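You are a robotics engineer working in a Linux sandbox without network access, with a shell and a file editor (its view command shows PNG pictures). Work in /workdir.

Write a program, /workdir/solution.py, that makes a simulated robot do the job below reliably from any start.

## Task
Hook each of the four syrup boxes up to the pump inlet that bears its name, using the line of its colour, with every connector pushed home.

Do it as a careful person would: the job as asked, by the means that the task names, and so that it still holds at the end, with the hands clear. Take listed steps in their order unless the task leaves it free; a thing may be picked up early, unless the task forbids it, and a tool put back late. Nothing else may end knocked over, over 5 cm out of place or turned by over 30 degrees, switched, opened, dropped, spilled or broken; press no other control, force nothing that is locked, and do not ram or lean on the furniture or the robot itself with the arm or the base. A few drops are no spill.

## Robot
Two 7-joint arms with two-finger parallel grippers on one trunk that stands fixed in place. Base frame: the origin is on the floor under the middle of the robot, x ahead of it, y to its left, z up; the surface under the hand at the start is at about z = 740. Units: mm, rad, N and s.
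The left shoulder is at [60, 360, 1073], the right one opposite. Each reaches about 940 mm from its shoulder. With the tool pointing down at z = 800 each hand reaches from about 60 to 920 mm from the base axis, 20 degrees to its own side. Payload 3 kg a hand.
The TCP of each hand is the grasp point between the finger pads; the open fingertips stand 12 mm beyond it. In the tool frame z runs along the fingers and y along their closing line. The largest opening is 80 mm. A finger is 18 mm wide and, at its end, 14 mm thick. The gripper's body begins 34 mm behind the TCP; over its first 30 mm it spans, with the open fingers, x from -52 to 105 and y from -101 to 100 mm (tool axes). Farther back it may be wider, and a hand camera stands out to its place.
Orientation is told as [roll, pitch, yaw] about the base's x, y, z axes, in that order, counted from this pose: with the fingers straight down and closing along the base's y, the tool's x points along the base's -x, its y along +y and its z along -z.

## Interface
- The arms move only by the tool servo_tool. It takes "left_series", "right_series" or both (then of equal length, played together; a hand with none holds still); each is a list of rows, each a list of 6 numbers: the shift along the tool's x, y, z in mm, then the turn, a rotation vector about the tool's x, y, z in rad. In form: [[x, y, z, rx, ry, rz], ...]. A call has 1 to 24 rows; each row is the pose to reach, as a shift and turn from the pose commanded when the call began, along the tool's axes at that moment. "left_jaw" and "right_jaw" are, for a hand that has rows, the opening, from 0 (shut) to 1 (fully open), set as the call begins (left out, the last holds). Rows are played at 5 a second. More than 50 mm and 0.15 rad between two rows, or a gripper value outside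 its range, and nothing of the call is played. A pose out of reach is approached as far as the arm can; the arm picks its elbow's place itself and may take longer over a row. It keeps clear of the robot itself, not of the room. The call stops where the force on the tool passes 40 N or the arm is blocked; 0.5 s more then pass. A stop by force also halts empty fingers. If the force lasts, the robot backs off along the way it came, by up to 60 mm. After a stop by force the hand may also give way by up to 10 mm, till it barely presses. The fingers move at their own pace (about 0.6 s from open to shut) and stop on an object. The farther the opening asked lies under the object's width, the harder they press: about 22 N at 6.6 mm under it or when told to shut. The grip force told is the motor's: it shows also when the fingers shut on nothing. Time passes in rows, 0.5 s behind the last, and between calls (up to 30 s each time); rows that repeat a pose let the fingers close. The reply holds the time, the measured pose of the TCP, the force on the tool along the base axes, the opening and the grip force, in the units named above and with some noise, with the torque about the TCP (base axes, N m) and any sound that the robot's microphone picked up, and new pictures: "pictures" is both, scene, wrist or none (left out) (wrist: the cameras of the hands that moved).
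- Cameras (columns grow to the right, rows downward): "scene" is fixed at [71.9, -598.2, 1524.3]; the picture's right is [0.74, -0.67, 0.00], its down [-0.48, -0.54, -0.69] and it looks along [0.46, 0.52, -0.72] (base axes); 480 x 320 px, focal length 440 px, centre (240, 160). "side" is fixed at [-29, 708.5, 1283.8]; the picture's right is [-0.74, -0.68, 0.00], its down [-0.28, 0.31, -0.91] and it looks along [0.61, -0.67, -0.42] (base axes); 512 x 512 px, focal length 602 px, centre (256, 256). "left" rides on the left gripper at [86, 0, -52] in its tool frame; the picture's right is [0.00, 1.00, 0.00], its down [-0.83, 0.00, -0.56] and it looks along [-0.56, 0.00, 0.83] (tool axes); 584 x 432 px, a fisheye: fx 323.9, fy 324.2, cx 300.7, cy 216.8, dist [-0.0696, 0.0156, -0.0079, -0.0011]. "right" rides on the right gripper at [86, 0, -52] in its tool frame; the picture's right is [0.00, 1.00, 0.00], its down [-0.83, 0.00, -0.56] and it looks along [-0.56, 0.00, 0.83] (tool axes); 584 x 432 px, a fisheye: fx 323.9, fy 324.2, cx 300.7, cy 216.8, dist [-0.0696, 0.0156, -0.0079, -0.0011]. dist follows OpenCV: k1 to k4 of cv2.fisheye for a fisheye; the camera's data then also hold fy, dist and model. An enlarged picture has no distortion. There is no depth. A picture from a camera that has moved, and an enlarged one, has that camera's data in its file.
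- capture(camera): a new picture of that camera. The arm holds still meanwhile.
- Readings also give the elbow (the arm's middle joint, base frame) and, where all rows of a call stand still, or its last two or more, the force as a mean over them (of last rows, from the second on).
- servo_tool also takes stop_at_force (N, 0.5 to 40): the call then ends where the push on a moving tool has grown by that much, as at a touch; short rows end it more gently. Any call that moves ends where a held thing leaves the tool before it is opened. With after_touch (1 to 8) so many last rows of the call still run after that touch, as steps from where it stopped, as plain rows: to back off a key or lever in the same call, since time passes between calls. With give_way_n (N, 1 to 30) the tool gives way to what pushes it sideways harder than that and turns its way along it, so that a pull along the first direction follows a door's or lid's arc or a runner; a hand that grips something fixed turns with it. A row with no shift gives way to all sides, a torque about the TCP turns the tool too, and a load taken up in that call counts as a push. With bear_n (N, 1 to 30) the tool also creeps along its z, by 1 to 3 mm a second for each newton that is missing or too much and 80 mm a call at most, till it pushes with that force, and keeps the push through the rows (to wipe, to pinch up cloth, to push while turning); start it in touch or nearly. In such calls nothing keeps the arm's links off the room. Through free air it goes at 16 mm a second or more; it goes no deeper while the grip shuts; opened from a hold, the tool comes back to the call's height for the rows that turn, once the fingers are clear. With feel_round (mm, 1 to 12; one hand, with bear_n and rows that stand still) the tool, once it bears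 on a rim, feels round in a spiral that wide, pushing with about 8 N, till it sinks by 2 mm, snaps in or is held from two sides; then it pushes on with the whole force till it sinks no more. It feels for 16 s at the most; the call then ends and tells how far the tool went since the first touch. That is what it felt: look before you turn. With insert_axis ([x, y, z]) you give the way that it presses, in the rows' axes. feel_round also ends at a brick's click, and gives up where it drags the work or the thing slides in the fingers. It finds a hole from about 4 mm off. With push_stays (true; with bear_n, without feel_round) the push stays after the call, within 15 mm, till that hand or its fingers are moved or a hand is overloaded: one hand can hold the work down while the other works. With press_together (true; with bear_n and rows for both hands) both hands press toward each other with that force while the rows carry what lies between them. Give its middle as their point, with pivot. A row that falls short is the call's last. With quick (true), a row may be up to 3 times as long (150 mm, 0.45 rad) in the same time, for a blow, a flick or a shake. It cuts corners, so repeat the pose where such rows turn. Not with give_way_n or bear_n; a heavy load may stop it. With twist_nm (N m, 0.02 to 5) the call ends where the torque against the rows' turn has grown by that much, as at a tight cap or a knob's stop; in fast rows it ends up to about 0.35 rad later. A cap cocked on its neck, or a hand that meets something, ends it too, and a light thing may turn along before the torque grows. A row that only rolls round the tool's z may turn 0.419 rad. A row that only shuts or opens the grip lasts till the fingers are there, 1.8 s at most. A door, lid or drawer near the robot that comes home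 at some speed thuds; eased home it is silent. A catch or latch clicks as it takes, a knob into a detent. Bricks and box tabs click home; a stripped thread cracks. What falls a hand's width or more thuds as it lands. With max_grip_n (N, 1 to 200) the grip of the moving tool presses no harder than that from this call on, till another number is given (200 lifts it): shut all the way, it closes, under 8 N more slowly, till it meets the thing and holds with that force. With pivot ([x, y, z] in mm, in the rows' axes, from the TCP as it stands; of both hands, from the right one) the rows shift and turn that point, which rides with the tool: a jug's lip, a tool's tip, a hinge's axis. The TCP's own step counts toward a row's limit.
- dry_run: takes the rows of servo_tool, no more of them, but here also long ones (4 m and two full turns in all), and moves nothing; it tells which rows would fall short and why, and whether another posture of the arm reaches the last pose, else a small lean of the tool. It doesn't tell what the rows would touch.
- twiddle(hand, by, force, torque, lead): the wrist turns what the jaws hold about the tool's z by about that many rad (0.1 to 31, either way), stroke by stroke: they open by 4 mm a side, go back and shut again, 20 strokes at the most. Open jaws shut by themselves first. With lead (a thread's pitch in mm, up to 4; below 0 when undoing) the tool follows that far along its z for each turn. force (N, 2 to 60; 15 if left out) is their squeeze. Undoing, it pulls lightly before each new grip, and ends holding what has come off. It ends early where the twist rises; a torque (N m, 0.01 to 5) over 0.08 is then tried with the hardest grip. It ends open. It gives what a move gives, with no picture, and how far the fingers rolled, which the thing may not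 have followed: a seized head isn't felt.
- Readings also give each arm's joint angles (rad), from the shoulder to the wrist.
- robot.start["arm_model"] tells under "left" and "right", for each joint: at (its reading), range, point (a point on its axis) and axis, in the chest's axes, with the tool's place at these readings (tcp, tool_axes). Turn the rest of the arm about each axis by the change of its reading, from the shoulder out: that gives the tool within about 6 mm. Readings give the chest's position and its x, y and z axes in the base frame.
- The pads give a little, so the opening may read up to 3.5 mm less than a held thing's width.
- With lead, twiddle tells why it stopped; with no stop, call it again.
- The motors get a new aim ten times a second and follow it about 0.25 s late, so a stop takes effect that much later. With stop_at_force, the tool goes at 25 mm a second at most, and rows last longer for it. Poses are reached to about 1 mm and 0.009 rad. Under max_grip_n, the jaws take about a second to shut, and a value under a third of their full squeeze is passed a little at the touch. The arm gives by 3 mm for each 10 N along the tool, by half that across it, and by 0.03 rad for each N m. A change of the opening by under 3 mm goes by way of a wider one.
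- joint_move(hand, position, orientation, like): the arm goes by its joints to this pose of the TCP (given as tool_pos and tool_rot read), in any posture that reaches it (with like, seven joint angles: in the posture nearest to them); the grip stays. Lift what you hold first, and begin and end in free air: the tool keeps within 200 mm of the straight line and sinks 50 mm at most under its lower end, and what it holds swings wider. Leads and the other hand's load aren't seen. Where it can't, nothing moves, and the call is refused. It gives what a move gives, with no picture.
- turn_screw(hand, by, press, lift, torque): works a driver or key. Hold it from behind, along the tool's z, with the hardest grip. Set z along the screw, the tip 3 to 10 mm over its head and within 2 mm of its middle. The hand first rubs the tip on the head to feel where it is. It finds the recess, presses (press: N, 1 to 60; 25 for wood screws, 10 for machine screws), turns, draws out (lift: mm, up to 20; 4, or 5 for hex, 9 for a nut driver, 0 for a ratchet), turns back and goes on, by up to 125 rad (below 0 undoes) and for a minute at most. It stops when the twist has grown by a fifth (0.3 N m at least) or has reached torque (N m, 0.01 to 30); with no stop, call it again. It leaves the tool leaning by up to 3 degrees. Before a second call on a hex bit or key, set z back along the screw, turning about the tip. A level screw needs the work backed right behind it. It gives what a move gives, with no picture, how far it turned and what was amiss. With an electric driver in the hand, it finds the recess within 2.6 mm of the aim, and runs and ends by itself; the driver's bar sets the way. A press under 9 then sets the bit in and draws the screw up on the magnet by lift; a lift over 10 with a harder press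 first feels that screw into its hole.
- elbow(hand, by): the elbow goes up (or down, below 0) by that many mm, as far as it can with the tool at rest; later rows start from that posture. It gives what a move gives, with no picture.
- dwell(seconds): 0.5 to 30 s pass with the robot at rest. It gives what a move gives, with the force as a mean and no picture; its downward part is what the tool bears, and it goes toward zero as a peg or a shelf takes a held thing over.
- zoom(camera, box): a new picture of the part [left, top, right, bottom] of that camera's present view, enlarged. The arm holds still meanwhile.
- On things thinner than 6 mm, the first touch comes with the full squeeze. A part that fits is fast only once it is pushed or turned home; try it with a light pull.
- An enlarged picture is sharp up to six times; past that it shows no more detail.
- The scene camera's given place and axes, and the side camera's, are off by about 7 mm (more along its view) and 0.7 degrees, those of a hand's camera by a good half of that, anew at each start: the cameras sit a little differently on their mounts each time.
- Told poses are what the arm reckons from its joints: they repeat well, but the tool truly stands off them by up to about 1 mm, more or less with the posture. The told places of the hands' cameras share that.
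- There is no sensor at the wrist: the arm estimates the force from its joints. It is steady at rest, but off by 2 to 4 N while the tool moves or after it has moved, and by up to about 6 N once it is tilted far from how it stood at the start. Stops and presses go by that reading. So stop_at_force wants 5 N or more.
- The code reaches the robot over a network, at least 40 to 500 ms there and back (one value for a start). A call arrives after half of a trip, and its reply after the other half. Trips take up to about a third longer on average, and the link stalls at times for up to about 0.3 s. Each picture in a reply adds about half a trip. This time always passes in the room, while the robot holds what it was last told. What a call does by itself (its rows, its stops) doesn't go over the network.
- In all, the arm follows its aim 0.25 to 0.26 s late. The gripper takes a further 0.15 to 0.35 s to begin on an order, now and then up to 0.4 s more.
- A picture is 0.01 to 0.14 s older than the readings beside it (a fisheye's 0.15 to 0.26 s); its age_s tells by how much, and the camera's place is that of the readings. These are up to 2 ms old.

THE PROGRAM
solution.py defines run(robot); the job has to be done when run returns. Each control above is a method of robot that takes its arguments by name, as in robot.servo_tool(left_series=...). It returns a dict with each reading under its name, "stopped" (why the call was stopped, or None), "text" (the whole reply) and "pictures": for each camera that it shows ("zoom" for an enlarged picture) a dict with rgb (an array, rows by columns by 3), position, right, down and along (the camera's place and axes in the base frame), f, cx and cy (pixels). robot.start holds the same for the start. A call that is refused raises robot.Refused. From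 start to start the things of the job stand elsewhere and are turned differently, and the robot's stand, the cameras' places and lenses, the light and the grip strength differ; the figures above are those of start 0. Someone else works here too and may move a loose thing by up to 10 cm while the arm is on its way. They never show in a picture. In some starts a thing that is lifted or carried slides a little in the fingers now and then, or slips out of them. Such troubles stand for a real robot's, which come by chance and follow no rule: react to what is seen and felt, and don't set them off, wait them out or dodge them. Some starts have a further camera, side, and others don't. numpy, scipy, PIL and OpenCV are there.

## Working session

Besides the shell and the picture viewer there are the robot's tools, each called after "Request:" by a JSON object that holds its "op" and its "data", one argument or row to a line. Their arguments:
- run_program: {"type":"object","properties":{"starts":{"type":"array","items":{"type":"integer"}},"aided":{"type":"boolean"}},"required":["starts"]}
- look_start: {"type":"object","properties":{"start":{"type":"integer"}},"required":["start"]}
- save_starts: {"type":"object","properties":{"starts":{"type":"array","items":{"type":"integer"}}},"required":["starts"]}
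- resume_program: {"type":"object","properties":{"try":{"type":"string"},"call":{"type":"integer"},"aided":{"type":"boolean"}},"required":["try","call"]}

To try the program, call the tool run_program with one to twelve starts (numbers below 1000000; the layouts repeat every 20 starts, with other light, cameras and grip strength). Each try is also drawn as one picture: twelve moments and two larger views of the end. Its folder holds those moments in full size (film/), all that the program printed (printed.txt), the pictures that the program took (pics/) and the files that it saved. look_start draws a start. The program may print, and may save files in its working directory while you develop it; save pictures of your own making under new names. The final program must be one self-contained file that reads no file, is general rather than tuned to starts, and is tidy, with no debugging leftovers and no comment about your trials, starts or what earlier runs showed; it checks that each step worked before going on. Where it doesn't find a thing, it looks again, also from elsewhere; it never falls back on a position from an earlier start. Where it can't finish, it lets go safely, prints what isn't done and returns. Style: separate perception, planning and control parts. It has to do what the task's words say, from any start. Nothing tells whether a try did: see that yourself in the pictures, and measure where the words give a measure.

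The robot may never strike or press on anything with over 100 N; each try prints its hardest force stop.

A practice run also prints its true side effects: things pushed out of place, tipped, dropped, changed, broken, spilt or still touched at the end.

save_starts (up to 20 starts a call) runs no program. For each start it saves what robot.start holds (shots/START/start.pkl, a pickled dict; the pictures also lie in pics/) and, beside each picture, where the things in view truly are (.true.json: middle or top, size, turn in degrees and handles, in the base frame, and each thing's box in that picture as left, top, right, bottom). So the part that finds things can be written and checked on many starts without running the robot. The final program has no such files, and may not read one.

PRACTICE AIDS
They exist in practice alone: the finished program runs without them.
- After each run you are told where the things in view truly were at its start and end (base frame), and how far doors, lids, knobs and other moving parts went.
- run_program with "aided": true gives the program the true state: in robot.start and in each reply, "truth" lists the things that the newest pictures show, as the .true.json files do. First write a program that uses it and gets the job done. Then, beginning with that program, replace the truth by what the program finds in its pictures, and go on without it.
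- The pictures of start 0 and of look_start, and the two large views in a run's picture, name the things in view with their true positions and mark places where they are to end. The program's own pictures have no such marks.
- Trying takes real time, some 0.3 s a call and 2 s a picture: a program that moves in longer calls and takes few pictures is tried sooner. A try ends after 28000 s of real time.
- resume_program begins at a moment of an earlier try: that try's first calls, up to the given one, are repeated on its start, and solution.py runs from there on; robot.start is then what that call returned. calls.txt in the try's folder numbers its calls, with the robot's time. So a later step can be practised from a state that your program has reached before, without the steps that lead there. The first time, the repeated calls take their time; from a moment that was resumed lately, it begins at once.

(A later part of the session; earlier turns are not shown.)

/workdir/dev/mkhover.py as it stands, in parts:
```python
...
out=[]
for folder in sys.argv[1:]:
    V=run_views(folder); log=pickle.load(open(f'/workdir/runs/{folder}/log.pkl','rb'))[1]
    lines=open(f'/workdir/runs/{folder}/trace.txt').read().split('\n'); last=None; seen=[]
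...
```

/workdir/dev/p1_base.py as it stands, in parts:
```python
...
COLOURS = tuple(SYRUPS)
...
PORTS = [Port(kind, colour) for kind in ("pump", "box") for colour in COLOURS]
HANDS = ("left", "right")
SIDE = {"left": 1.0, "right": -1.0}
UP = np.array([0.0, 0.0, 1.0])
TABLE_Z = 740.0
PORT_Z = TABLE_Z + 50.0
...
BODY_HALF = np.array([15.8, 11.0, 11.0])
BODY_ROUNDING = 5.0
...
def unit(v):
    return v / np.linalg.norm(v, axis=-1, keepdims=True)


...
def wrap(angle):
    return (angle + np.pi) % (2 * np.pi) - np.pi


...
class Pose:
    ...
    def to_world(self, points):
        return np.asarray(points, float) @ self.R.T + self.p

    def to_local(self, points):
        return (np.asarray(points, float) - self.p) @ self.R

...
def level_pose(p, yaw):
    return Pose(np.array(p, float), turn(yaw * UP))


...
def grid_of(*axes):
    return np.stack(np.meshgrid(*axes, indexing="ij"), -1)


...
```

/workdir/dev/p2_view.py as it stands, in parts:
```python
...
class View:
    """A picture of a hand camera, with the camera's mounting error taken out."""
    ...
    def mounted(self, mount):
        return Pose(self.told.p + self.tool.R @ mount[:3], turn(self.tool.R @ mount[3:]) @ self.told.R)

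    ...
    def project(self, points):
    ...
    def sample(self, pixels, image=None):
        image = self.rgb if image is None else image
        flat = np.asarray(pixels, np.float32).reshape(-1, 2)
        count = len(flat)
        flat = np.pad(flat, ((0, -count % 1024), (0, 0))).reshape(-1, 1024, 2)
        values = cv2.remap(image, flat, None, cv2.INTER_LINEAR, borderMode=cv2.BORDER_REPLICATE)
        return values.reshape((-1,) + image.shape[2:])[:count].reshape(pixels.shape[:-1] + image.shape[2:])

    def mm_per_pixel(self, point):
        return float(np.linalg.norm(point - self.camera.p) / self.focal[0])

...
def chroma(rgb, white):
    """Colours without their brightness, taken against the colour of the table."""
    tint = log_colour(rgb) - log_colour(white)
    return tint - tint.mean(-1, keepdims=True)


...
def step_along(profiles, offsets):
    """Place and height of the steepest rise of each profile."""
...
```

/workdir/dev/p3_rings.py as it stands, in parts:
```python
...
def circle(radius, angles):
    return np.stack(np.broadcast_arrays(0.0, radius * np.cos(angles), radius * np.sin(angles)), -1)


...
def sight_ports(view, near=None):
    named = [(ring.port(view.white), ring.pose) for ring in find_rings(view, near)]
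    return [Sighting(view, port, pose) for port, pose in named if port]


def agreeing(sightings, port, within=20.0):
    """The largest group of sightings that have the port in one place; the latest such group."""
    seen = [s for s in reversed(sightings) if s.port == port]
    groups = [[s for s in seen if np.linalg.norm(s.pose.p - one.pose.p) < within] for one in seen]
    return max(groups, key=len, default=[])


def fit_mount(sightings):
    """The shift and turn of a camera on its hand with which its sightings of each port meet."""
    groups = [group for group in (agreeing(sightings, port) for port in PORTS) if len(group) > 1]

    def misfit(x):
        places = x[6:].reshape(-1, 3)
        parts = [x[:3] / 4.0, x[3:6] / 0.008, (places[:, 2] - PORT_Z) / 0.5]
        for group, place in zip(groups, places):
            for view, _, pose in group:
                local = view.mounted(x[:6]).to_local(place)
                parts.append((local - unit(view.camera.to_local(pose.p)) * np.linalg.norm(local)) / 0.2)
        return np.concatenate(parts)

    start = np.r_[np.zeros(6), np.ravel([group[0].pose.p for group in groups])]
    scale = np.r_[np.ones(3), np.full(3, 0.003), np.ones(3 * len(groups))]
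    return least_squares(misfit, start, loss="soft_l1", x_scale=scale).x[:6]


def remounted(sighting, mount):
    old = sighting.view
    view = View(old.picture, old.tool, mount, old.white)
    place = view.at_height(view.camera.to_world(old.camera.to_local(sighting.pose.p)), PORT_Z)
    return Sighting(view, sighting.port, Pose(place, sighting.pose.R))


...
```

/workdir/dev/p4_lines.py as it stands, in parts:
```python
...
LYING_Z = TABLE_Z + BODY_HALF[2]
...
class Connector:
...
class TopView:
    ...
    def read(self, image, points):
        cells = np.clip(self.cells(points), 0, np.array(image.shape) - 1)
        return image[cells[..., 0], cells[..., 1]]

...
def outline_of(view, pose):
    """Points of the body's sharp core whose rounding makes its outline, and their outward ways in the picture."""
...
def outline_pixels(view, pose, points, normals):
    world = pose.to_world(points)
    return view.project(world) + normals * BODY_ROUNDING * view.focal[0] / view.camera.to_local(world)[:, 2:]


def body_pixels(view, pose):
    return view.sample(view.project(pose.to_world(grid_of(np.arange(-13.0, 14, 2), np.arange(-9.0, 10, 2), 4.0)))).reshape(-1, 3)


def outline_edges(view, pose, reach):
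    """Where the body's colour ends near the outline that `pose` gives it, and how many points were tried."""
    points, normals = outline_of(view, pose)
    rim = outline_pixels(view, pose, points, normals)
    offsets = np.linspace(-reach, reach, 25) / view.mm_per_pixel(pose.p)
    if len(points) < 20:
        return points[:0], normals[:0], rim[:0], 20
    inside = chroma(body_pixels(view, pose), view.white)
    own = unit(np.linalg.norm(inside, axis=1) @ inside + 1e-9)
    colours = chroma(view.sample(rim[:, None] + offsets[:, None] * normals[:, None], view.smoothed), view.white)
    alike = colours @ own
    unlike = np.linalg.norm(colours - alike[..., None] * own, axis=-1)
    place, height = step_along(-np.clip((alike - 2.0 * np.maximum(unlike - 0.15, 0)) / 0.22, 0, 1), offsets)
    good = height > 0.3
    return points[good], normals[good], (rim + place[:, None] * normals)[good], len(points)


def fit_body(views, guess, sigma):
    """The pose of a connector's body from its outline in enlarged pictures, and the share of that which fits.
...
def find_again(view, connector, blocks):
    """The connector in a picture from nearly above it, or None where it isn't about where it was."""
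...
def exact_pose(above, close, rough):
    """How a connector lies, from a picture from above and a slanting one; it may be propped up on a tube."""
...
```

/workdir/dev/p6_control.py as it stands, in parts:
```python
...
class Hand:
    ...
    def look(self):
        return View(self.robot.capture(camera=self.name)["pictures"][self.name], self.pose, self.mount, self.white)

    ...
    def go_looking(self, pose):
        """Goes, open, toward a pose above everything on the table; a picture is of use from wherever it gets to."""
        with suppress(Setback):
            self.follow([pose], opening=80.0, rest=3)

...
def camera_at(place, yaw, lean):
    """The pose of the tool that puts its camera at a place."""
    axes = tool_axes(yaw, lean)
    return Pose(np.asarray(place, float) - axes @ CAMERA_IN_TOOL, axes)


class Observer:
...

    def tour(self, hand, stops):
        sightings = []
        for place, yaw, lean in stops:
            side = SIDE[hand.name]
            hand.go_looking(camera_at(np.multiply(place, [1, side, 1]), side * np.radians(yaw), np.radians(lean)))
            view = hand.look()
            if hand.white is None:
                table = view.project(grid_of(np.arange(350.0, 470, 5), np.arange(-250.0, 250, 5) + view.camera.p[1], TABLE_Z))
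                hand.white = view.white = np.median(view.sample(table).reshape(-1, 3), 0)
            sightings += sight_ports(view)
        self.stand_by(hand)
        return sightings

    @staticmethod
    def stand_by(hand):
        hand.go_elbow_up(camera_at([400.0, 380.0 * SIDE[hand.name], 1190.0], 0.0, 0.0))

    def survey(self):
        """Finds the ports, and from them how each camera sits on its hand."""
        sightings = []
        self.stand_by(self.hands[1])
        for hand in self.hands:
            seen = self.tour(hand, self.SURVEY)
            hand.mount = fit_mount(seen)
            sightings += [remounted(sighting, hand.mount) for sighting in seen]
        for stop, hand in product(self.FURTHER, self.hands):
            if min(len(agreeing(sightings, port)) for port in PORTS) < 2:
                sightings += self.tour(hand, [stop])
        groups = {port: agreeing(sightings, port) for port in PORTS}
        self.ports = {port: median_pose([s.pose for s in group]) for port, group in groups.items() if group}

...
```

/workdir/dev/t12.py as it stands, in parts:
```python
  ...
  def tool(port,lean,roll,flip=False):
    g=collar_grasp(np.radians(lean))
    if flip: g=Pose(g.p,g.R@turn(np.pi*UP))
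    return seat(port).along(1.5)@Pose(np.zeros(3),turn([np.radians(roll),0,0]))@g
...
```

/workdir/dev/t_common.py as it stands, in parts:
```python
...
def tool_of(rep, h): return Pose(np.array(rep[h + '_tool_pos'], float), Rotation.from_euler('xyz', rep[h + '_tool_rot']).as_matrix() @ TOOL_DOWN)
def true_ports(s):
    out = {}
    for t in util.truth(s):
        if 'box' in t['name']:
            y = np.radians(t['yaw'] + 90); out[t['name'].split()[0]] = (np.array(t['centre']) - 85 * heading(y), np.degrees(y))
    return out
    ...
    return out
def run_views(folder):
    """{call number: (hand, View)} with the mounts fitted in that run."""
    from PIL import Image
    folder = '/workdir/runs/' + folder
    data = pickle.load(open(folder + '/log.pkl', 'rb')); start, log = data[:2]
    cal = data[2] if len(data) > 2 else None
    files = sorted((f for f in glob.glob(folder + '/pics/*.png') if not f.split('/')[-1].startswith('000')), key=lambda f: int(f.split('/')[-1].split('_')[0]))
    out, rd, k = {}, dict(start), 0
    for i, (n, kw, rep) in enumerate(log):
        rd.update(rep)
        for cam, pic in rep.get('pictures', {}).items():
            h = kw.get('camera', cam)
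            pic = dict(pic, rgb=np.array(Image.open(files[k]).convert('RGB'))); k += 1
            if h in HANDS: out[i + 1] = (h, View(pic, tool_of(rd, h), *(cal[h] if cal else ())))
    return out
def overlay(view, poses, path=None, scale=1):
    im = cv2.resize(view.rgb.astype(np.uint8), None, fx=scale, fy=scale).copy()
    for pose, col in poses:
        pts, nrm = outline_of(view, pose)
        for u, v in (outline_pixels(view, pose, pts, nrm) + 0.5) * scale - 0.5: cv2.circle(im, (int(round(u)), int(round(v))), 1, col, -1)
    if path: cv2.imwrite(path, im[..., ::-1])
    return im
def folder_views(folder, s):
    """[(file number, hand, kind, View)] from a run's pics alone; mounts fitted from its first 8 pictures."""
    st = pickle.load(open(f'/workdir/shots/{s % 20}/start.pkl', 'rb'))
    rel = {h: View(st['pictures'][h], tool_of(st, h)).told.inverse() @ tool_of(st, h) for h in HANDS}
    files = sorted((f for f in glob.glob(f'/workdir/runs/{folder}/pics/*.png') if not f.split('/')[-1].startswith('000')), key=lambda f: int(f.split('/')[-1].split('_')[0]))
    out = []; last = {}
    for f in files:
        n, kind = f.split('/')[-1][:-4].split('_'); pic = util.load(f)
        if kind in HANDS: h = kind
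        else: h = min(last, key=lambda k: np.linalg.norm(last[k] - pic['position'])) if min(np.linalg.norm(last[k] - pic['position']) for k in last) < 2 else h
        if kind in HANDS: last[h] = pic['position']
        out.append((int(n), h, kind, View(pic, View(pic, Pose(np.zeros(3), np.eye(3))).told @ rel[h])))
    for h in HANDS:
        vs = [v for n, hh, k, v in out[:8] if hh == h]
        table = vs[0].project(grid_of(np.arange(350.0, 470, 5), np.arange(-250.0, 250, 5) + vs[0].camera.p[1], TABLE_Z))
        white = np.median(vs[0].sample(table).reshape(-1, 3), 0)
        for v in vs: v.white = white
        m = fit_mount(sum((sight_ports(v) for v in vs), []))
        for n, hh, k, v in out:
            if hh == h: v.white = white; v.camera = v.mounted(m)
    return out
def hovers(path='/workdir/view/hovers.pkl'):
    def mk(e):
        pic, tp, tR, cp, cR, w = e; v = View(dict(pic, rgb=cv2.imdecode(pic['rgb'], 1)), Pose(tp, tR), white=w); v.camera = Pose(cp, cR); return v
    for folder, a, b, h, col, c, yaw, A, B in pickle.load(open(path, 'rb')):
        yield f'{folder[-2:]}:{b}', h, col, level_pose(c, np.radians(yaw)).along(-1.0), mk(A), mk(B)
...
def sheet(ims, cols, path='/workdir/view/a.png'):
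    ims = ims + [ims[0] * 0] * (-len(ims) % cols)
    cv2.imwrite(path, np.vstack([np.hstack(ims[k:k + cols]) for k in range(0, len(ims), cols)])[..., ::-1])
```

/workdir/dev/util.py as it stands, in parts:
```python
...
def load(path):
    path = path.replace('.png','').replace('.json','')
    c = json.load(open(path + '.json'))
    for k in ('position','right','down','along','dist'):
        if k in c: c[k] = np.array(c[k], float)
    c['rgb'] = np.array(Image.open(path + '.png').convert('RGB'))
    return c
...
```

```bash
cd /workdir && cat > dev/t24.py <<'EOF'
import sys; sys.path.insert(0,'/workdir/dev')
from t_common import *
V=run_views('013_start11')
ks=sorted(V)[:8]
print([(k,V[k][0]) for k in ks])
ims=[]
for h in HANDS:
    vs=[V[k][1] for k in ks if V[k][0]==h]
    mx=np.max([v.rgb for v in vs],0)
    v=vs[0]
    im=cv2.resize((255*(mx/255)**0.6).astype(np.uint8),None,fx=2,fy=2,interpolation=cv2.INTER_CUBIC).copy()
    for sgn in (-1,1):
        for p in ([9,40,12],[-9,40,12],[9,40,0],[-9,40,0],[9,40,-12],[-9,40,-12],[9,54,12]):
            u=(v.project(v.tool.to_world(np.array(p)*[1,sgn,1]))+0.5)*2-0.5
            cv2.circle(im,(int(round(u[0])),int(round(u[1]))),2,(255,0,0),-1)
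    ims.append(im[380:])
sheet(ims,1)
EOF
python3 dev/t24.py
```

```text
[(4, 'left'), (6, 'left'), (8, 'left'), (10, 'left'), (15, 'right'), (17, 'right'), (19, 'right'), (21, 'right')]
```

View /workdir/view/a.png

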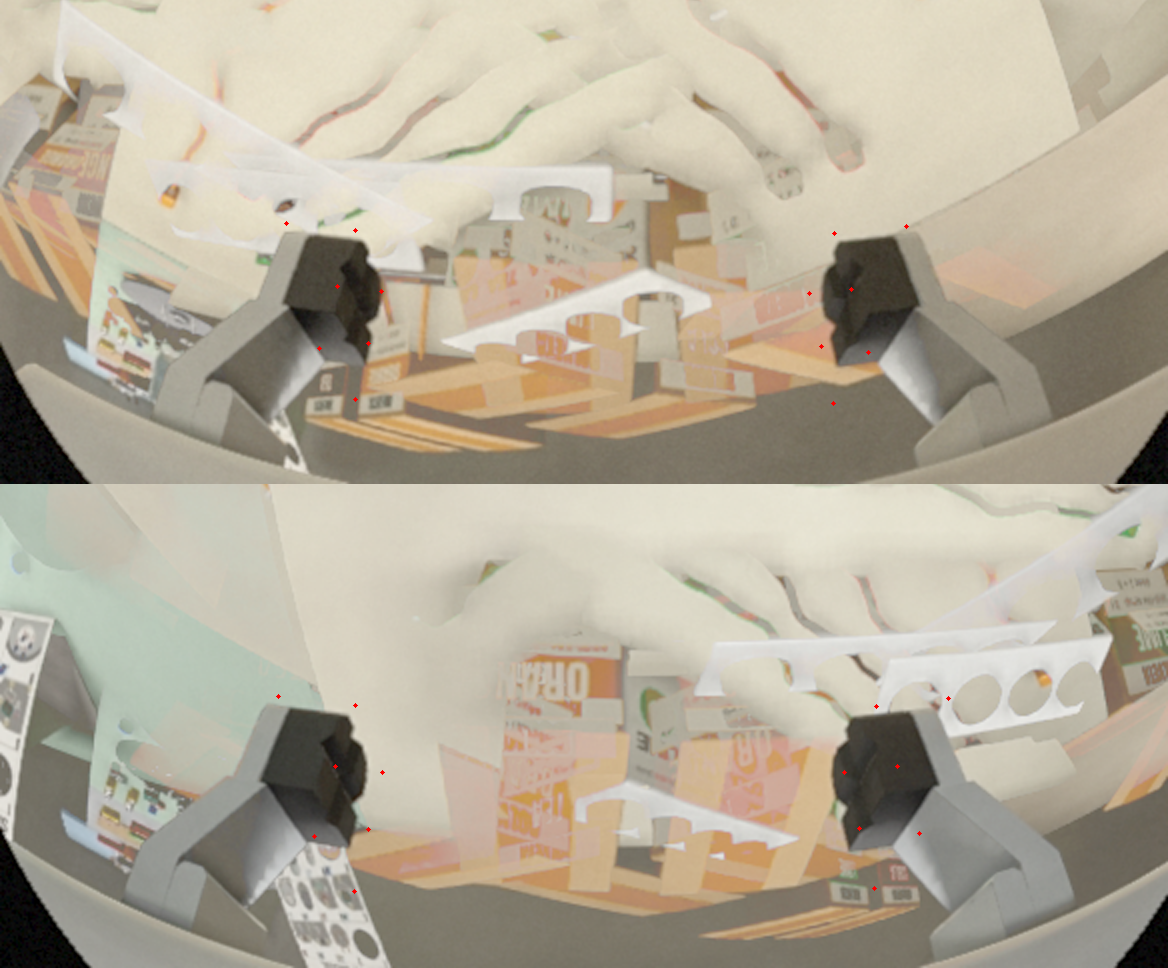

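```bash
cd /workdir && python3 - <<'EOF'
import re
p='dev/p3_rings.py'; s=open(p).read()
old=s[s.index('def fit_mount(sightings):'):s.index('def remounted')]
new='''def between_fingers(views):
    """The point midway between the open fingers' dark pads, in the frame of the camera that took the pictures."""
    view, brightest = views[0], np.max([view.rgb.mean(-1) for view in views], 0)
    offsets, heights = np.linspace(-9.0, 9.0, 49), np.arange(-4.0, 7.0)
    edges = []
    for side in (-1.0, 1.0):
        lines = view.tool.to_world(grid_of(-9.0, side * (40.0 - offsets), heights)[0].swapaxes(0, 1))
        profiles = view.sample(view.project(lines), brightest)
        dark = np.percentile(profiles, 15)
        edges.append(side * step_along(np.minimum(profiles, dark + 45.0), offsets)[0])
    return view.camera.to_local(view.tool.to_world([-9.0, -np.median(np.mean(edges, 0)), heights.mean()]))


def fit_mount(views, sightings):
    """The shift and turn of a camera on its hand with which it sees each port in one place, and the fingers alike."""
    groups = [group for group in (agreeing(sightings, port) for port in PORTS) if len(group) > 1]
    middle = between_fingers(views)

    def misfit(x):
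        places = x[6:].reshape(-1, 3)
        aside = views[0].tool.to_local(views[0].mounted(x[:6]).to_world(middle))[1:2]
        parts = [x[:3] / 4.0, x[3:6] / 0.008, (places[:, 2] - PORT_Z) / 0.5, np.tile(aside / 0.15, 8)]
        for group, place in zip(groups, places):
            for view, _, pose in group:
                local = view.mounted(x[:6]).to_local(place)
                parts.append((local - unit(view.camera.to_local(pose.p)) * np.linalg.norm(local)) / 0.2)
        return np.concatenate(parts)

    start = np.r_[np.zeros(6), np.ravel([group[0].pose.p for group in groups])]
    scale = np.r_[np.ones(3), np.full(3, 0.003), np.ones(3 * len(groups))]
    return least_squares(misfit, start, loss="soft_l1", x_scale=scale).x[:6]


'''
open(p,'w').write(s.replace(old,new))
EOF
cat > dev/t25.py <<'EOF'
import sys; sys.path.insert(0,'/workdir/dev')
from t_common import *
for s in (11,0,2,8):
    V=run_views(f'013_start{s}')
    ks=sorted(V)[:8]
    cal=pickle.load(open(f'/workdir/runs/013_start{s}/log.pkl','rb'))[2]
    tp=true_ports(s)
    for h in HANDS:
        vs=[View(V[k][1].picture,V[k][1].tool,np.zeros(6),V[k][1].white) for k in ks if V[k][0]==h]
        seen=sum((sight_ports(v) for v in vs),[])
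        m=fit_mount(vs,seen)
        mid=between_fingers(vs)
        print(s,h,'old',cal[h][0][:3],np.degrees(cal[h][0][3:]),'new',m[:3],np.degrees(m[3:]),'aside0 %.2f old %.2f new %.2f'%tuple(vs[0].tool.to_local(vs[0].mounted(x).to_world(mid))[1] for x in (np.zeros(6),cal[h][0],m)))
        for mm in (cal[h][0],m):
            r=[remounted(x,mm) for x in seen]
            sp=[np.ptp([x.pose.p[:2] for x in agreeing(r,port)],axis=0).max() for port in PORTS if len(agreeing(r,port))>1]
            print('    spread',np.array(sp))
EOF
python3 dev/t25.py
```

```text
11 left old [ 1.18  1.44 -1.17] [0.2  0.22 0.15] new [ 1.62  0.   -1.15] [0.04 0.17 0.12] aside0 0.27 old 1.28 new 0.03
    spread [0.75 0.29 0.28 0.16 0.69 0.51 0.85 0.67]
    spread [0.88 0.56 0.57 0.48 0.91 0.62 1.08 0.65]
11 right old [-5.46 -3.46  4.37] [ 0.02 -0.04 -0.6 ] new [-3.69 -0.36  3.81] [ 0.29 -0.2  -0.53] aside0 -0.28 old -2.77 new -0.03
    spread [0.75 0.57 0.8  1.11 1.68 1.44]
    spread [1.5  1.59 1.62 1.7  2.5  2.06]
0 left old [-1.01  0.1  -0.56] [-0.47 -0.36  0.21] new [-1.01 -0.38 -0.48] [-0.51 -0.37  0.21] aside0 0.26 old 0.45 new 0.00
    spread [0.84 0.58 0.44 0.22 0.65 0.43 1.61 0.81]
    spread [0.87 0.59 0.44 0.23 0.66 0.37 1.59 0.93]
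0 right old [ 0.79 -3.85 -1.68] [-0.17  0.08 -0.23] new [ 0.92 -2.13 -1.62] [-0.02  0.06 -0.22] aside0 1.74 old -1.57 new -0.01
    spread [0.32 0.26 0.6  0.78 0.75 1.78 0.72]
    spread [0.39 0.3  0.84 1.11 0.95 1.9  0.88]
2 left old [ 5.28  0.88 -3.59] [-0.3  -0.03 -0.34] new [ 4.88  1.93 -3.72] [-0.21  0.02 -0.33] aside0 -2.69 old -0.97 new -0.02
    spread [0.64 0.28 0.38 0.36 0.58 1.1  0.3 ]
    spread [0.66 0.43 0.48 0.37 0.57 1.2  0.38]
2 right old [-4.9   2.24  3.71] [0.45 0.12 0.38] new [-5.36  0.31  3.94] [0.25 0.16 0.28] aside0 0.42 old 1.61 new 0.03
    spread [0.39 0.62 0.59 0.91 1.24 0.27]
    spread [0.7  0.8  0.93 1.34 0.96 0.58]
8 left old [ 2.82 -1.13 -2.07] [-0.28 -0.14  0.32] new [ 2.73 -0.8  -2.08] [-0.25 -0.13  0.32] aside0 1.12 old -0.29 new -0.00
    spread [0.54 0.35 0.37 0.21 0.33 0.85 0.17]
    spread [0.45 0.41 0.39 0.27 0.43 0.91 0.14]
8 right old [ 1.1  -3.61 -3.54] [ 0.1   0.01 -0.28] new [ 0.93 -4.7  -3.56] [ 0.    0.03 -0.3 ] aside0 4.22 old 0.99 new 0.02
    spread [0.12 0.27 0.39 0.46 0.68 0.58 0.29]
    spread [0.27 0.5  0.43 0.54 0.31 0.55 0.36]
```

```bash
cd /workdir && python3 - <<'EOF'
p='dev/p6_control.py'; s=open(p).read()
old=s[s.index('    def tour(self, hand, stops):'):s.index('    @staticmethod\n    def stand_by')]
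new='''    def tour(self, hand, stops):
        views = []
        for place, yaw, lean in stops:
            side = SIDE[hand.name]
            hand.go_looking(camera_at(np.multiply(place, [1, side, 1]), side * np.radians(yaw), np.radians(lean)))
            view = hand.look()
            if hand.white is None:
                table = view.project(grid_of(np.arange(350.0, 470, 5), np.arange(-250.0, 250, 5) + view.camera.p[1], TABLE_Z))
                hand.white = view.white = np.median(view.sample(table).reshape(-1, 3), 0)
            views.append(view)
        self.stand_by(hand)
        return views, [sighting for view in views for sighting in sight_ports(view)]

'''
s=s.replace(old,new)
s=s.replace('''            seen = self.tour(hand, self.SURVEY)
            hand.mount = fit_mount(seen)
''','''            views, seen = self.tour(hand, self.SURVEY)
            hand.mount = fit_mount(views, seen)
''').replace("sightings += self.tour(hand, [stop])","sightings += self.tour(hand, [stop])[1]")
open(p,'w').write(s)
p='dev/t_common.py'; s=open(p).read()
s=s.replace("def run_views(folder):","def run_views(folder, refit=False):")
s=s.replace('''            if h in HANDS: out[i + 1] = (h, View(pic, tool_of(rd, h), *(cal[h] if cal else ())))
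    return out''','''            if h in HANDS: out[i + 1] = (h, View(pic, tool_of(rd, h), *(cal[h] if cal else ())))
    if refit:
        for h in HANDS:
            vs = [View(v.picture, v.tool, np.zeros(6), v.white) for k, (hh, v) in sorted(out.items())[:8] if hh == h]
            m = fit_mount(vs, sum((sight_ports(v) for v in vs), []))
            for hh, v in out.values():
                if hh == h: v.camera = v.mounted(m)
    return out''')
s=s.replace("m = fit_mount(sum((sight_ports(v) for v in vs), []))\n        for n,","m = fit_mount(vs, sum((sight_ports(v) for v in vs), []))\n        for n,")
open(p,'w').write(s)
EOF
sed -i 's/V=run_views(folder);/V=run_views(folder,True);/' dev/mkhover.py && python3 dev/mkhover.py 013_start11 013_start0 013_start2 013_start8
cat > dev/t26.py <<'EOF'
import sys; sys.path.insert(0,'/workdir/dev')
from t_common import *
from multiprocessing import Pool
H=list(hovers())
def one(i):
    name,h,col,T,A,B=H[i]
    c=Connector(col,level_pose([T.p[0]+2,T.p[1]-2,LYING_Z],T.yaw+0.04))
    r=find_again(A,c,[])
    if r is None: return None
    e=exact_pose(A,B,r.pose)
    f=lambda p:np.r_[T.to_local(p.p),np.degrees(wrap(p.yaw-T.yaw)),np.degrees(p.pitch)]
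    return f(r.pose),f(e)
if __name__=='__main__':
    with Pool(2) as P: R=P.map(one,range(len(H)))
    print('none',[H[i][0] for i,r in enumerate(R) if r is None])
    for col in COLOURS:
        for k,lab in ((0,'rough'),(1,'exact')):
            E=np.array([r[k] for r,x in zip(R,H) if r and x[2]==col])
            print(col,lab,len(E),'med',np.median(E,0),'sd',E.std(0),'max',np.abs(E).max(0))
    for r,x in zip(R,H):
        if r and (np.abs(r[1])>[2.5,2.5,1.5,3,3]).any() and len(sys.argv)>1: print(x[0],x[1][0],x[2],x[3].p[2],r[0],r[1])
EOF
time python3 dev/t26.py
```

```text
122
none []
green rough 20 med [0.13 0.45 0.   0.12 0.  ] sd [0.8  0.7  0.22 0.33 0.  ] max [1.76 2.15 1.   0.78 0.  ]
green exact 20 med [-0.5   0.47  0.    0.14  0.  ] sd [0.74 1.72 1.06 0.34 0.02] max [1.7  4.7  3.26 0.87 0.1 ]
brown rough 13 med [0.1  0.46 0.   0.03 0.  ] sd [0.79 0.92 0.   0.28 0.  ] max [1.38 2.14 0.   0.53 0.  ]
brown exact 13 med [-0.12  0.6   0.    0.02  0.  ] sd [0.85 1.17 0.56 0.28 0.02] max [1.79 3.31 2.09 0.48 0.09]
red rough 25 med [-0.32  0.83  0.   -0.12  0.  ] sd [0.77 0.75 0.78 0.54 0.  ] max [1.86 2.35 4.   1.46 0.  ]
red exact 25 med [-3.45  0.51  3.47 -0.04 -2.88] sd [1.84 2.36 1.83 0.58 2.16] max [ 6.11  7.95 11.41  2.18  4.38]
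orange rough 64 med [ 0.23  0.71  0.   -0.01  0.  ] sd [0.89 0.72 0.24 0.65 0.  ] max [2.22 2.1  1.   1.7  0.  ]
orange exact 64 med [-3.63  0.92  4.45  0.03 -4.92] sd [3.29 4.81 3.96 0.66 4.17] max [12.33 18.26 24.69  1.76 16.63]
real	0m40.305s
user	1m5.795s
sys	0m2.305s
```

```bash
cd /workdir && cat > dev/t27.py <<'EOF'
import sys; sys.path.insert(0,'/workdir/dev')
from t_common import *
H=list(hovers())
sel=[int(a) for a in sys.argv[1:]] or [i for i,x in enumerate(H) if x[2]=='orange'][::8]+[i for i,x in enumerate(H) if x[2]=='red'][::7]
ims=[]
for i in sel:
    name,h,col,T,A,B=H[i]
    r=find_again(A,Connector(col,level_pose([T.p[0]+2,T.p[1]-2,LYING_Z],T.yaw+0.04)),[])
    pts,nrm,edge,n=outline_edges(B,r.pose,4.0)
    w=B.rgb; B.rgb=255*(w/255)**0.65
    im=overlay(B,[(r.pose,(0,0,255))]); B.rgb=w
    for u,v in edge: cv2.circle(im,(int(round(u)),int(round(v))),2,(0,255,0),-1)
    p=B.project(T.p).astype(int); im=np.pad(im,((200,200),(200,200),(0,0)))[p[1]+30:p[1]+370,p[0]+30:p[0]+370].copy()
    cv2.putText(im,f'{i} {name}',(3,14),0,0.5,(0,0,255),1); ims.append(im)
sheet(ims,4)
EOF
python3 dev/t27.py
```

```text
(no output)
```

View /workdir/view/a.png

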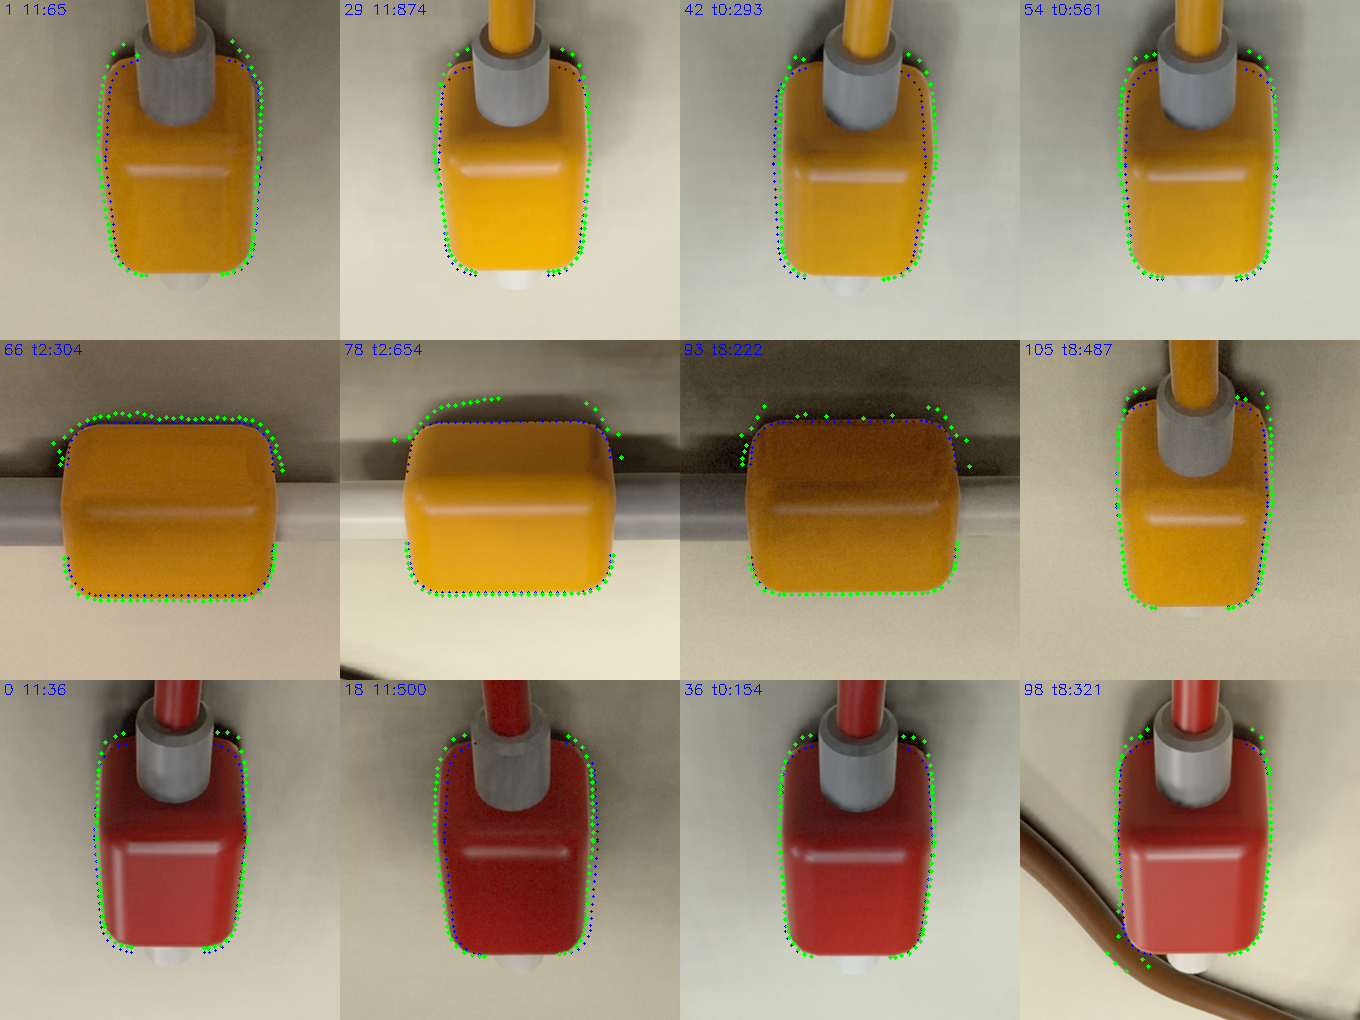

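```bash
cd /workdir && cat > dev/t28.py <<'EOF'
import sys; sys.path.insert(0,'/workdir/dev')
import t_common
from t_common import *
from multiprocessing import Pool
H=list(hovers())
PAR={}
def outline_edges(view, pose, reach):
    points, normals = outline_of(view, pose)
    rim = outline_pixels(view, pose, points, normals)
    offsets = np.linspace(-reach, reach, 25) / view.mm_per_pixel(pose.p)
    if len(points) < 20:
        return points[:0], normals[:0], rim[:0], 20
    inside = chroma(body_pixels(view, pose), view.white)
    strength = np.linalg.norm(inside, axis=1)
    own = unit(strength @ inside + 1e-9)
    colours = chroma(view.sample(rim[:, None] + offsets[:, None] * normals[:, None], view.smoothed), view.white)
    alike = colours @ own
    unlike = np.linalg.norm(colours - alike[..., None] * own, axis=-1)
    full = max(np.median(alike.max(1)), 0.3) * PAR['share']
    place, height = step_along(-np.clip((alike - 2.0 * np.maximum(unlike - 0.15, 0)) / full, PAR['low'], 1) / (1-PAR['low']), offsets)
    good = height > PAR['h']
    return points[good], normals[good], (rim + place[:, None] * normals)[good], len(points)
t_common.outline_edges=outline_edges
def one(a):
    i,par=a; PAR.update(par)
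    name,h,col,T,A,B=H[i]
    c=Connector(col,level_pose([T.p[0]+2,T.p[1]-2,LYING_Z],T.yaw+0.04))
    r=find_again(A,c,[])
    if r is None: return None
    f=lambda p:np.r_[T.to_local(p.p),np.degrees(wrap(p.yaw-T.yaw)),np.degrees(p.pitch)]
    e,s=fit_body([A,B],r.pose,(5.0,0.1,0.02))
    e2,s2=fit_body([A,B],r.pose,(0.02,0.001,0.002))
    return f(r.pose),np.r_[f(e),s],np.r_[f(e2),s2]
if __name__=='__main__':
  for par in eval(sys.argv[1]):
    with Pool(2) as P: R=P.map(one,[(i,par) for i in range(len(H))])
    print(par,'none',[H[i][0] for i,r in enumerate(R) if r is None])
    for k,lab in ((0,'rough'),(1,'free'),(2,'flat')):
        for col in COLOURS:
            E=np.array([r[k] for r,x in zip(R,H) if r and x[2]==col and x[3].p[2]<751.5])
            if k==1 or col=='orange': print(' ',col[:3],lab,'med',np.median(E,0),'sd',E.std(0),'max',np.abs(E).max(0), 'minS %.2f'%E[:,-1].min())
EOF
time python3 dev/t28.py "[dict(share=0.5,low=0,h=0.4),dict(share=0.5,low=0.4,h=0.4),dict(share=0.8,low=0.2,h=0.4),dict(share=1.0,low=0.0,h=0.4)]"
```

```text
{'share': 0.5, 'low': 0, 'h': 0.4} none []
  ora rough med [ 0.02  0.65 -0.   -0.05  0.  ] sd [0.89 0.73 0.   0.33 0.  ] max [2.31 2.04 0.   0.83 0.  ] minS 0.00
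  gre free med [0.1  0.39 0.28 0.11 0.46 0.99] sd [1.3  1.29 1.26 0.41 1.56 0.03] max [3.06 3.37 2.19 1.31 4.19 1.  ] minS 0.89
  bro free med [ 1.3   0.66 -1.44 -0.07  3.67  0.99] sd [1.24 1.15 1.49 0.29 1.99 0.01] max [3.77 3.47 2.81 0.55 6.18 1.  ] minS 0.98
  red free med [ 0.11  0.62 -0.91 -0.02  2.74  1.  ] sd [0.87 0.82 1.03 0.4  1.39 0.02] max [2.2  1.6  2.04 1.23 4.68 1.  ] minS 0.93
  ora free med [ 0.15  0.72 -0.42 -0.03  3.21  1.  ] sd [1.05 1.18 1.41 0.37 1.77 0.05] max [3.25 3.32 3.15 1.45 5.42 1.  ] minS 0.84
  ora flat med [-0.19  0.6  -0.   -0.02  0.01  0.99] sd [0.79 0.73 0.01 0.3  0.01 0.05] max [1.95 1.94 0.01 0.68 0.02 1.  ] minS 0.81
{'share': 0.5, 'low': 0.4, 'h': 0.4} none []
  ora rough med [ 0.01  0.58 -0.   -0.06  0.  ] sd [0.92 0.77 0.   0.45 0.  ] max [2.22 2.03 0.   1.43 0.  ] minS 0.00
  gre free med [ 0.15  0.36 -0.59  0.13  0.54  1.  ] sd [2.35 0.78 1.53 0.29 2.   0.01] max [5.24 2.27 3.98 0.82 5.44 1.  ] minS 0.96
  bro free med [ 2.91  0.73 -2.7   0.12  4.69  0.99] sd [1.97 0.85 1.63 0.3  2.33 0.  ] max [5.47 2.73 4.23 0.63 7.25 1.  ] minS 0.99
  red free med [ 1.79  0.51 -2.24  0.07  3.66  1.  ] sd [1.65 0.61 1.3  0.57 1.53 0.02] max [4.37 1.47 3.38 1.5  5.64 1.  ] minS 0.92
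  ora free med [ 1.52  0.77 -1.99 -0.03  4.32  1.  ] sd [1.67 1.01 1.84 0.35 2.21 0.02] max [5.3  3.32 4.22 0.84 6.4  1.  ] minS 0.89
  ora flat med [-0.17  0.65 -0.01 -0.06  0.01  0.98] sd [0.88 0.75 0.4  0.34 0.01 0.04] max [2.91 2.05 3.15 0.8  0.02 1.  ] minS 0.87
{'share': 0.8, 'low': 0.2, 'h': 0.4} none []
  ora rough med [-0.19  0.7  -0.   -0.06  0.  ] sd [1.   1.16 0.   0.32 0.  ] max [2.48 3.29 0.   0.77 0.  ] minS 0.00
  gre free med [ 0.17  0.33 -1.57  0.09  0.95  0.97] sd [3.63 0.83 2.01 0.31 2.65 0.03] max [8.03 1.84 6.35 0.7  6.8  1.  ] minS 0.89
  bro free med [ 4.97  0.84 -4.54  0.26  6.14  0.96] sd [3.13 0.59 2.07 0.43 4.39 0.03] max [ 7.88  1.52  6.33  0.91 14.34  1.  ] minS 0.90
  red free med [ 4.18  0.46 -4.2  -0.04  5.65  1.  ] sd [2.7  0.61 1.87 0.39 2.57 0.01] max [6.82 1.55 5.53 0.92 7.18 1.  ] minS 0.95
  ora free med [ 3.82  0.75 -3.72 -0.12  6.68  0.97] sd [2.89 0.91 1.81 0.42 4.76 0.05] max [ 8.88  2.07  7.05  1.55 16.69  1.  ] minS 0.81
  ora flat med [-0.16  0.58 -0.01 -0.14  0.    0.73] sd [1.14 0.73 0.66 0.74 0.   0.15] max [6.37 1.9  4.91 2.34 0.02 1.  ] minS 0.55
{'share': 1.0, 'low': 0.0, 'h': 0.4} none ['t0:244', 't2:262']
  ora rough med [-0.15  0.85 -0.   -0.04  0.  ] sd [1.17 1.81 0.   0.4  0.  ] max [2.81 4.65 0.   1.36 0.  ] minS 0.00
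  gre free med [ 0.18  0.52 -2.51  0.22  0.79  0.81] sd [3.41 1.08 1.87 0.64 3.19 0.09] max [9.07 2.27 6.59 1.73 7.82 0.99] minS 0.71
  bro free med [ 5.2   0.63 -4.19 -0.03  6.98  0.82] sd [3.   0.73 1.61 0.46 3.32 0.07] max [7.77 1.56 6.18 0.9  8.68 0.99] minS 0.75
  red free med [ 4.27  0.31 -4.24 -0.19  6.69  0.8 ] sd [2.62 0.65 1.56 0.41 3.   0.08] max [6.66 1.6  5.28 1.1  7.91 1.  ] minS 0.74
  ora free med [ 4.06  0.79 -3.94 -0.16  7.77  0.78] sd [2.72 1.03 1.51 0.36 4.62 0.07] max [ 8.15  3.03  6.43  0.99 15.54  0.97] minS 0.67
  ora flat med [-0.11  0.71 -0.01 -0.03  0.    0.7 ] sd [1.1  0.79 0.91 0.49 0.   0.1 ] max [5.81 2.98 5.93 2.16 0.02 0.95] minS 0.53
real	1m24.455s
user	2m20.647s
sys	0m5.455s
```

```bash
cd /workdir && python3 - <<'EOF'
p='dev/p4_lines.py'; s=open(p).read()
s=s.replace('''    place, height = step_along(-np.clip((alike - 2.0 * np.maximum(unlike - 0.15, 0)) / 0.22, 0, 1), offsets)
    good = height > 0.3
''','''    plain = 0.5 * max(np.median(alike.max(1)), 0.3)
    place, height = step_along(-np.clip((alike - 2.0 * np.maximum(unlike - 0.15, 0)) / plain, 0, 1), offsets)
    good = height > 0.4
''')
open(p,'w').write(s)
EOF
cat > dev/t29.py <<'EOF'
import sys; sys.path.insert(0,'/workdir/dev')
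import t_common
from t_common import *
H=[x for x in hovers() if x[3].p[2]<751.5]
H=[x for i,x in enumerate(H) if x[2]!='orange' or i%3==0]
# per view: flat fit; gather edges; then fit shape (half x,y,z top, rounding, bias per colour)
data=[]
for name,h,col,T,A,B in H:
    r=find_again(A,Connector(col,level_pose([T.p[0]+2,T.p[1]-2,LYING_Z],T.yaw+0.04)),[])
    for v in (A,B):
        p,s=fit_body([v],r.pose,(0.02,0.001,0.002))
        p=level_pose([*p.p[:2],LYING_Z],p.yaw)
        pts,nrm,edge,n=outline_edges(v,p,1.5)
        data.append((col,v,p,pts/(BODY_HALF-BODY_ROUNDING),nrm,edge,v is B))
def res(shape,d):
    col,v,p,pts,nrm,edge,isB=d
    half=np.array([shape[0],shape[1],shape[2]]); rd=shape[3]
    world=p.to_world(pts*(half-rd)+[0,0,half[2]-11])
    px=v.project(world)+nrm*rd*v.focal[0]/v.camera.to_local(world)[:,2:]
    r=(np.sum((px-edge)*nrm,1)+shape[4+COLOURS.index(col)])*v.mm_per_pixel(p.p)
    J=[np.sum((v.project(world+dl)-v.project(world))*nrm,1)*v.mm_per_pixel(p.p) for dl in ([1,0,0],[0,1,0],np.cross(UP,world-p.p)*0.05)]
    J=np.array(J).T; w=np.ones(len(r))
    for _ in range(3):
        c=np.linalg.lstsq(J*w[:,None],r*w,rcond=None)[0]; e=r-J@c; w=1/np.sqrt(1+(e/0.3)**2)
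    return e
f=lambda sh:np.concatenate([res(sh,d) for d in data])
s0=np.array([15.8,11,11,5,0,0,0,0.]); print('before',np.median(np.abs(f(s0))))
o=least_squares(f,s0,loss='soft_l1',f_scale=0.2,diff_step=None,max_nfev=12); print(o.x,np.median(np.abs(o.fun)))
g=lambda sh:f(np.r_[sh,0,0,0,0]); o=least_squares(g,s0[:4],loss='soft_l1',f_scale=0.2,max_nfev=12); print(o.x,np.median(np.abs(o.fun)))
g=lambda sh:f(np.r_[sh[0],11,11,sh[1],sh[2],sh[2],sh[2],sh[2]]); o=least_squares(g,[15.8,5,0],loss='soft_l1',f_scale=0.2,max_nfev=12); print(o.x,np.median(np.abs(o.fun)))
EOF
time python3 dev/t29.py
```

```text
before 0.16273171508093276
[15.76 10.79 11.5   5.29  0.11 -0.19  0.34  0.29] 0.08088730500833527
[15.8  10.84 11.5   5.32] 0.08641297377925168
[15.83  4.86 -0.52] 0.11776098700627227
real	0m20.824s
user	0m21.018s
sys	0m0.879s
```

```bash
cd /workdir && python3 - <<'EOF'
s=open('dev/t29.py').read()
s=s.replace("[0,0,half[2]-11]","[0,0,shape[8]]")
s=s[:s.index("s0=np.array")]+'''
g=lambda sh:f(np.r_[sh[0],sh[1],sh[2],sh[3],0,0,0,0,sh[4]]); o=least_squares(g,[15.8,11,11,5,0.1],loss='soft_l1',f_scale=0.2,max_nfev=12); print(o.x,np.median(np.abs(o.fun)))
g=lambda sh:f(np.r_[sh[0],sh[1],sh[1],sh[2],0,0,0,0,sh[3]]); o=least_squares(g,[15.8,11,5,0.1],loss='soft_l1',f_scale=0.2,max_nfev=12); print(o.x,np.median(np.abs(o.fun)))
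g=lambda sh:f(np.r_[sh[0],sh[1],sh[2],sh[3],[sh[4]]*4,0]); o=least_squares(g,[15.8,11,11,5,0.1],loss='soft_l1',f_scale=0.2,max_nfev=12); print(o.x,np.median(np.abs(o.fun)))
'''
open('dev/t29.py','w').write(s)
EOF
python3 dev/t29.py
```

```text
[15.82 10.85 11.54  5.34  0.23] 0.08513719143775655
[15.57 10.77  4.74  1.99] 0.11885328963467365
[15.83 10.85 11.57  5.34  0.04] 0.08435322057058914
```

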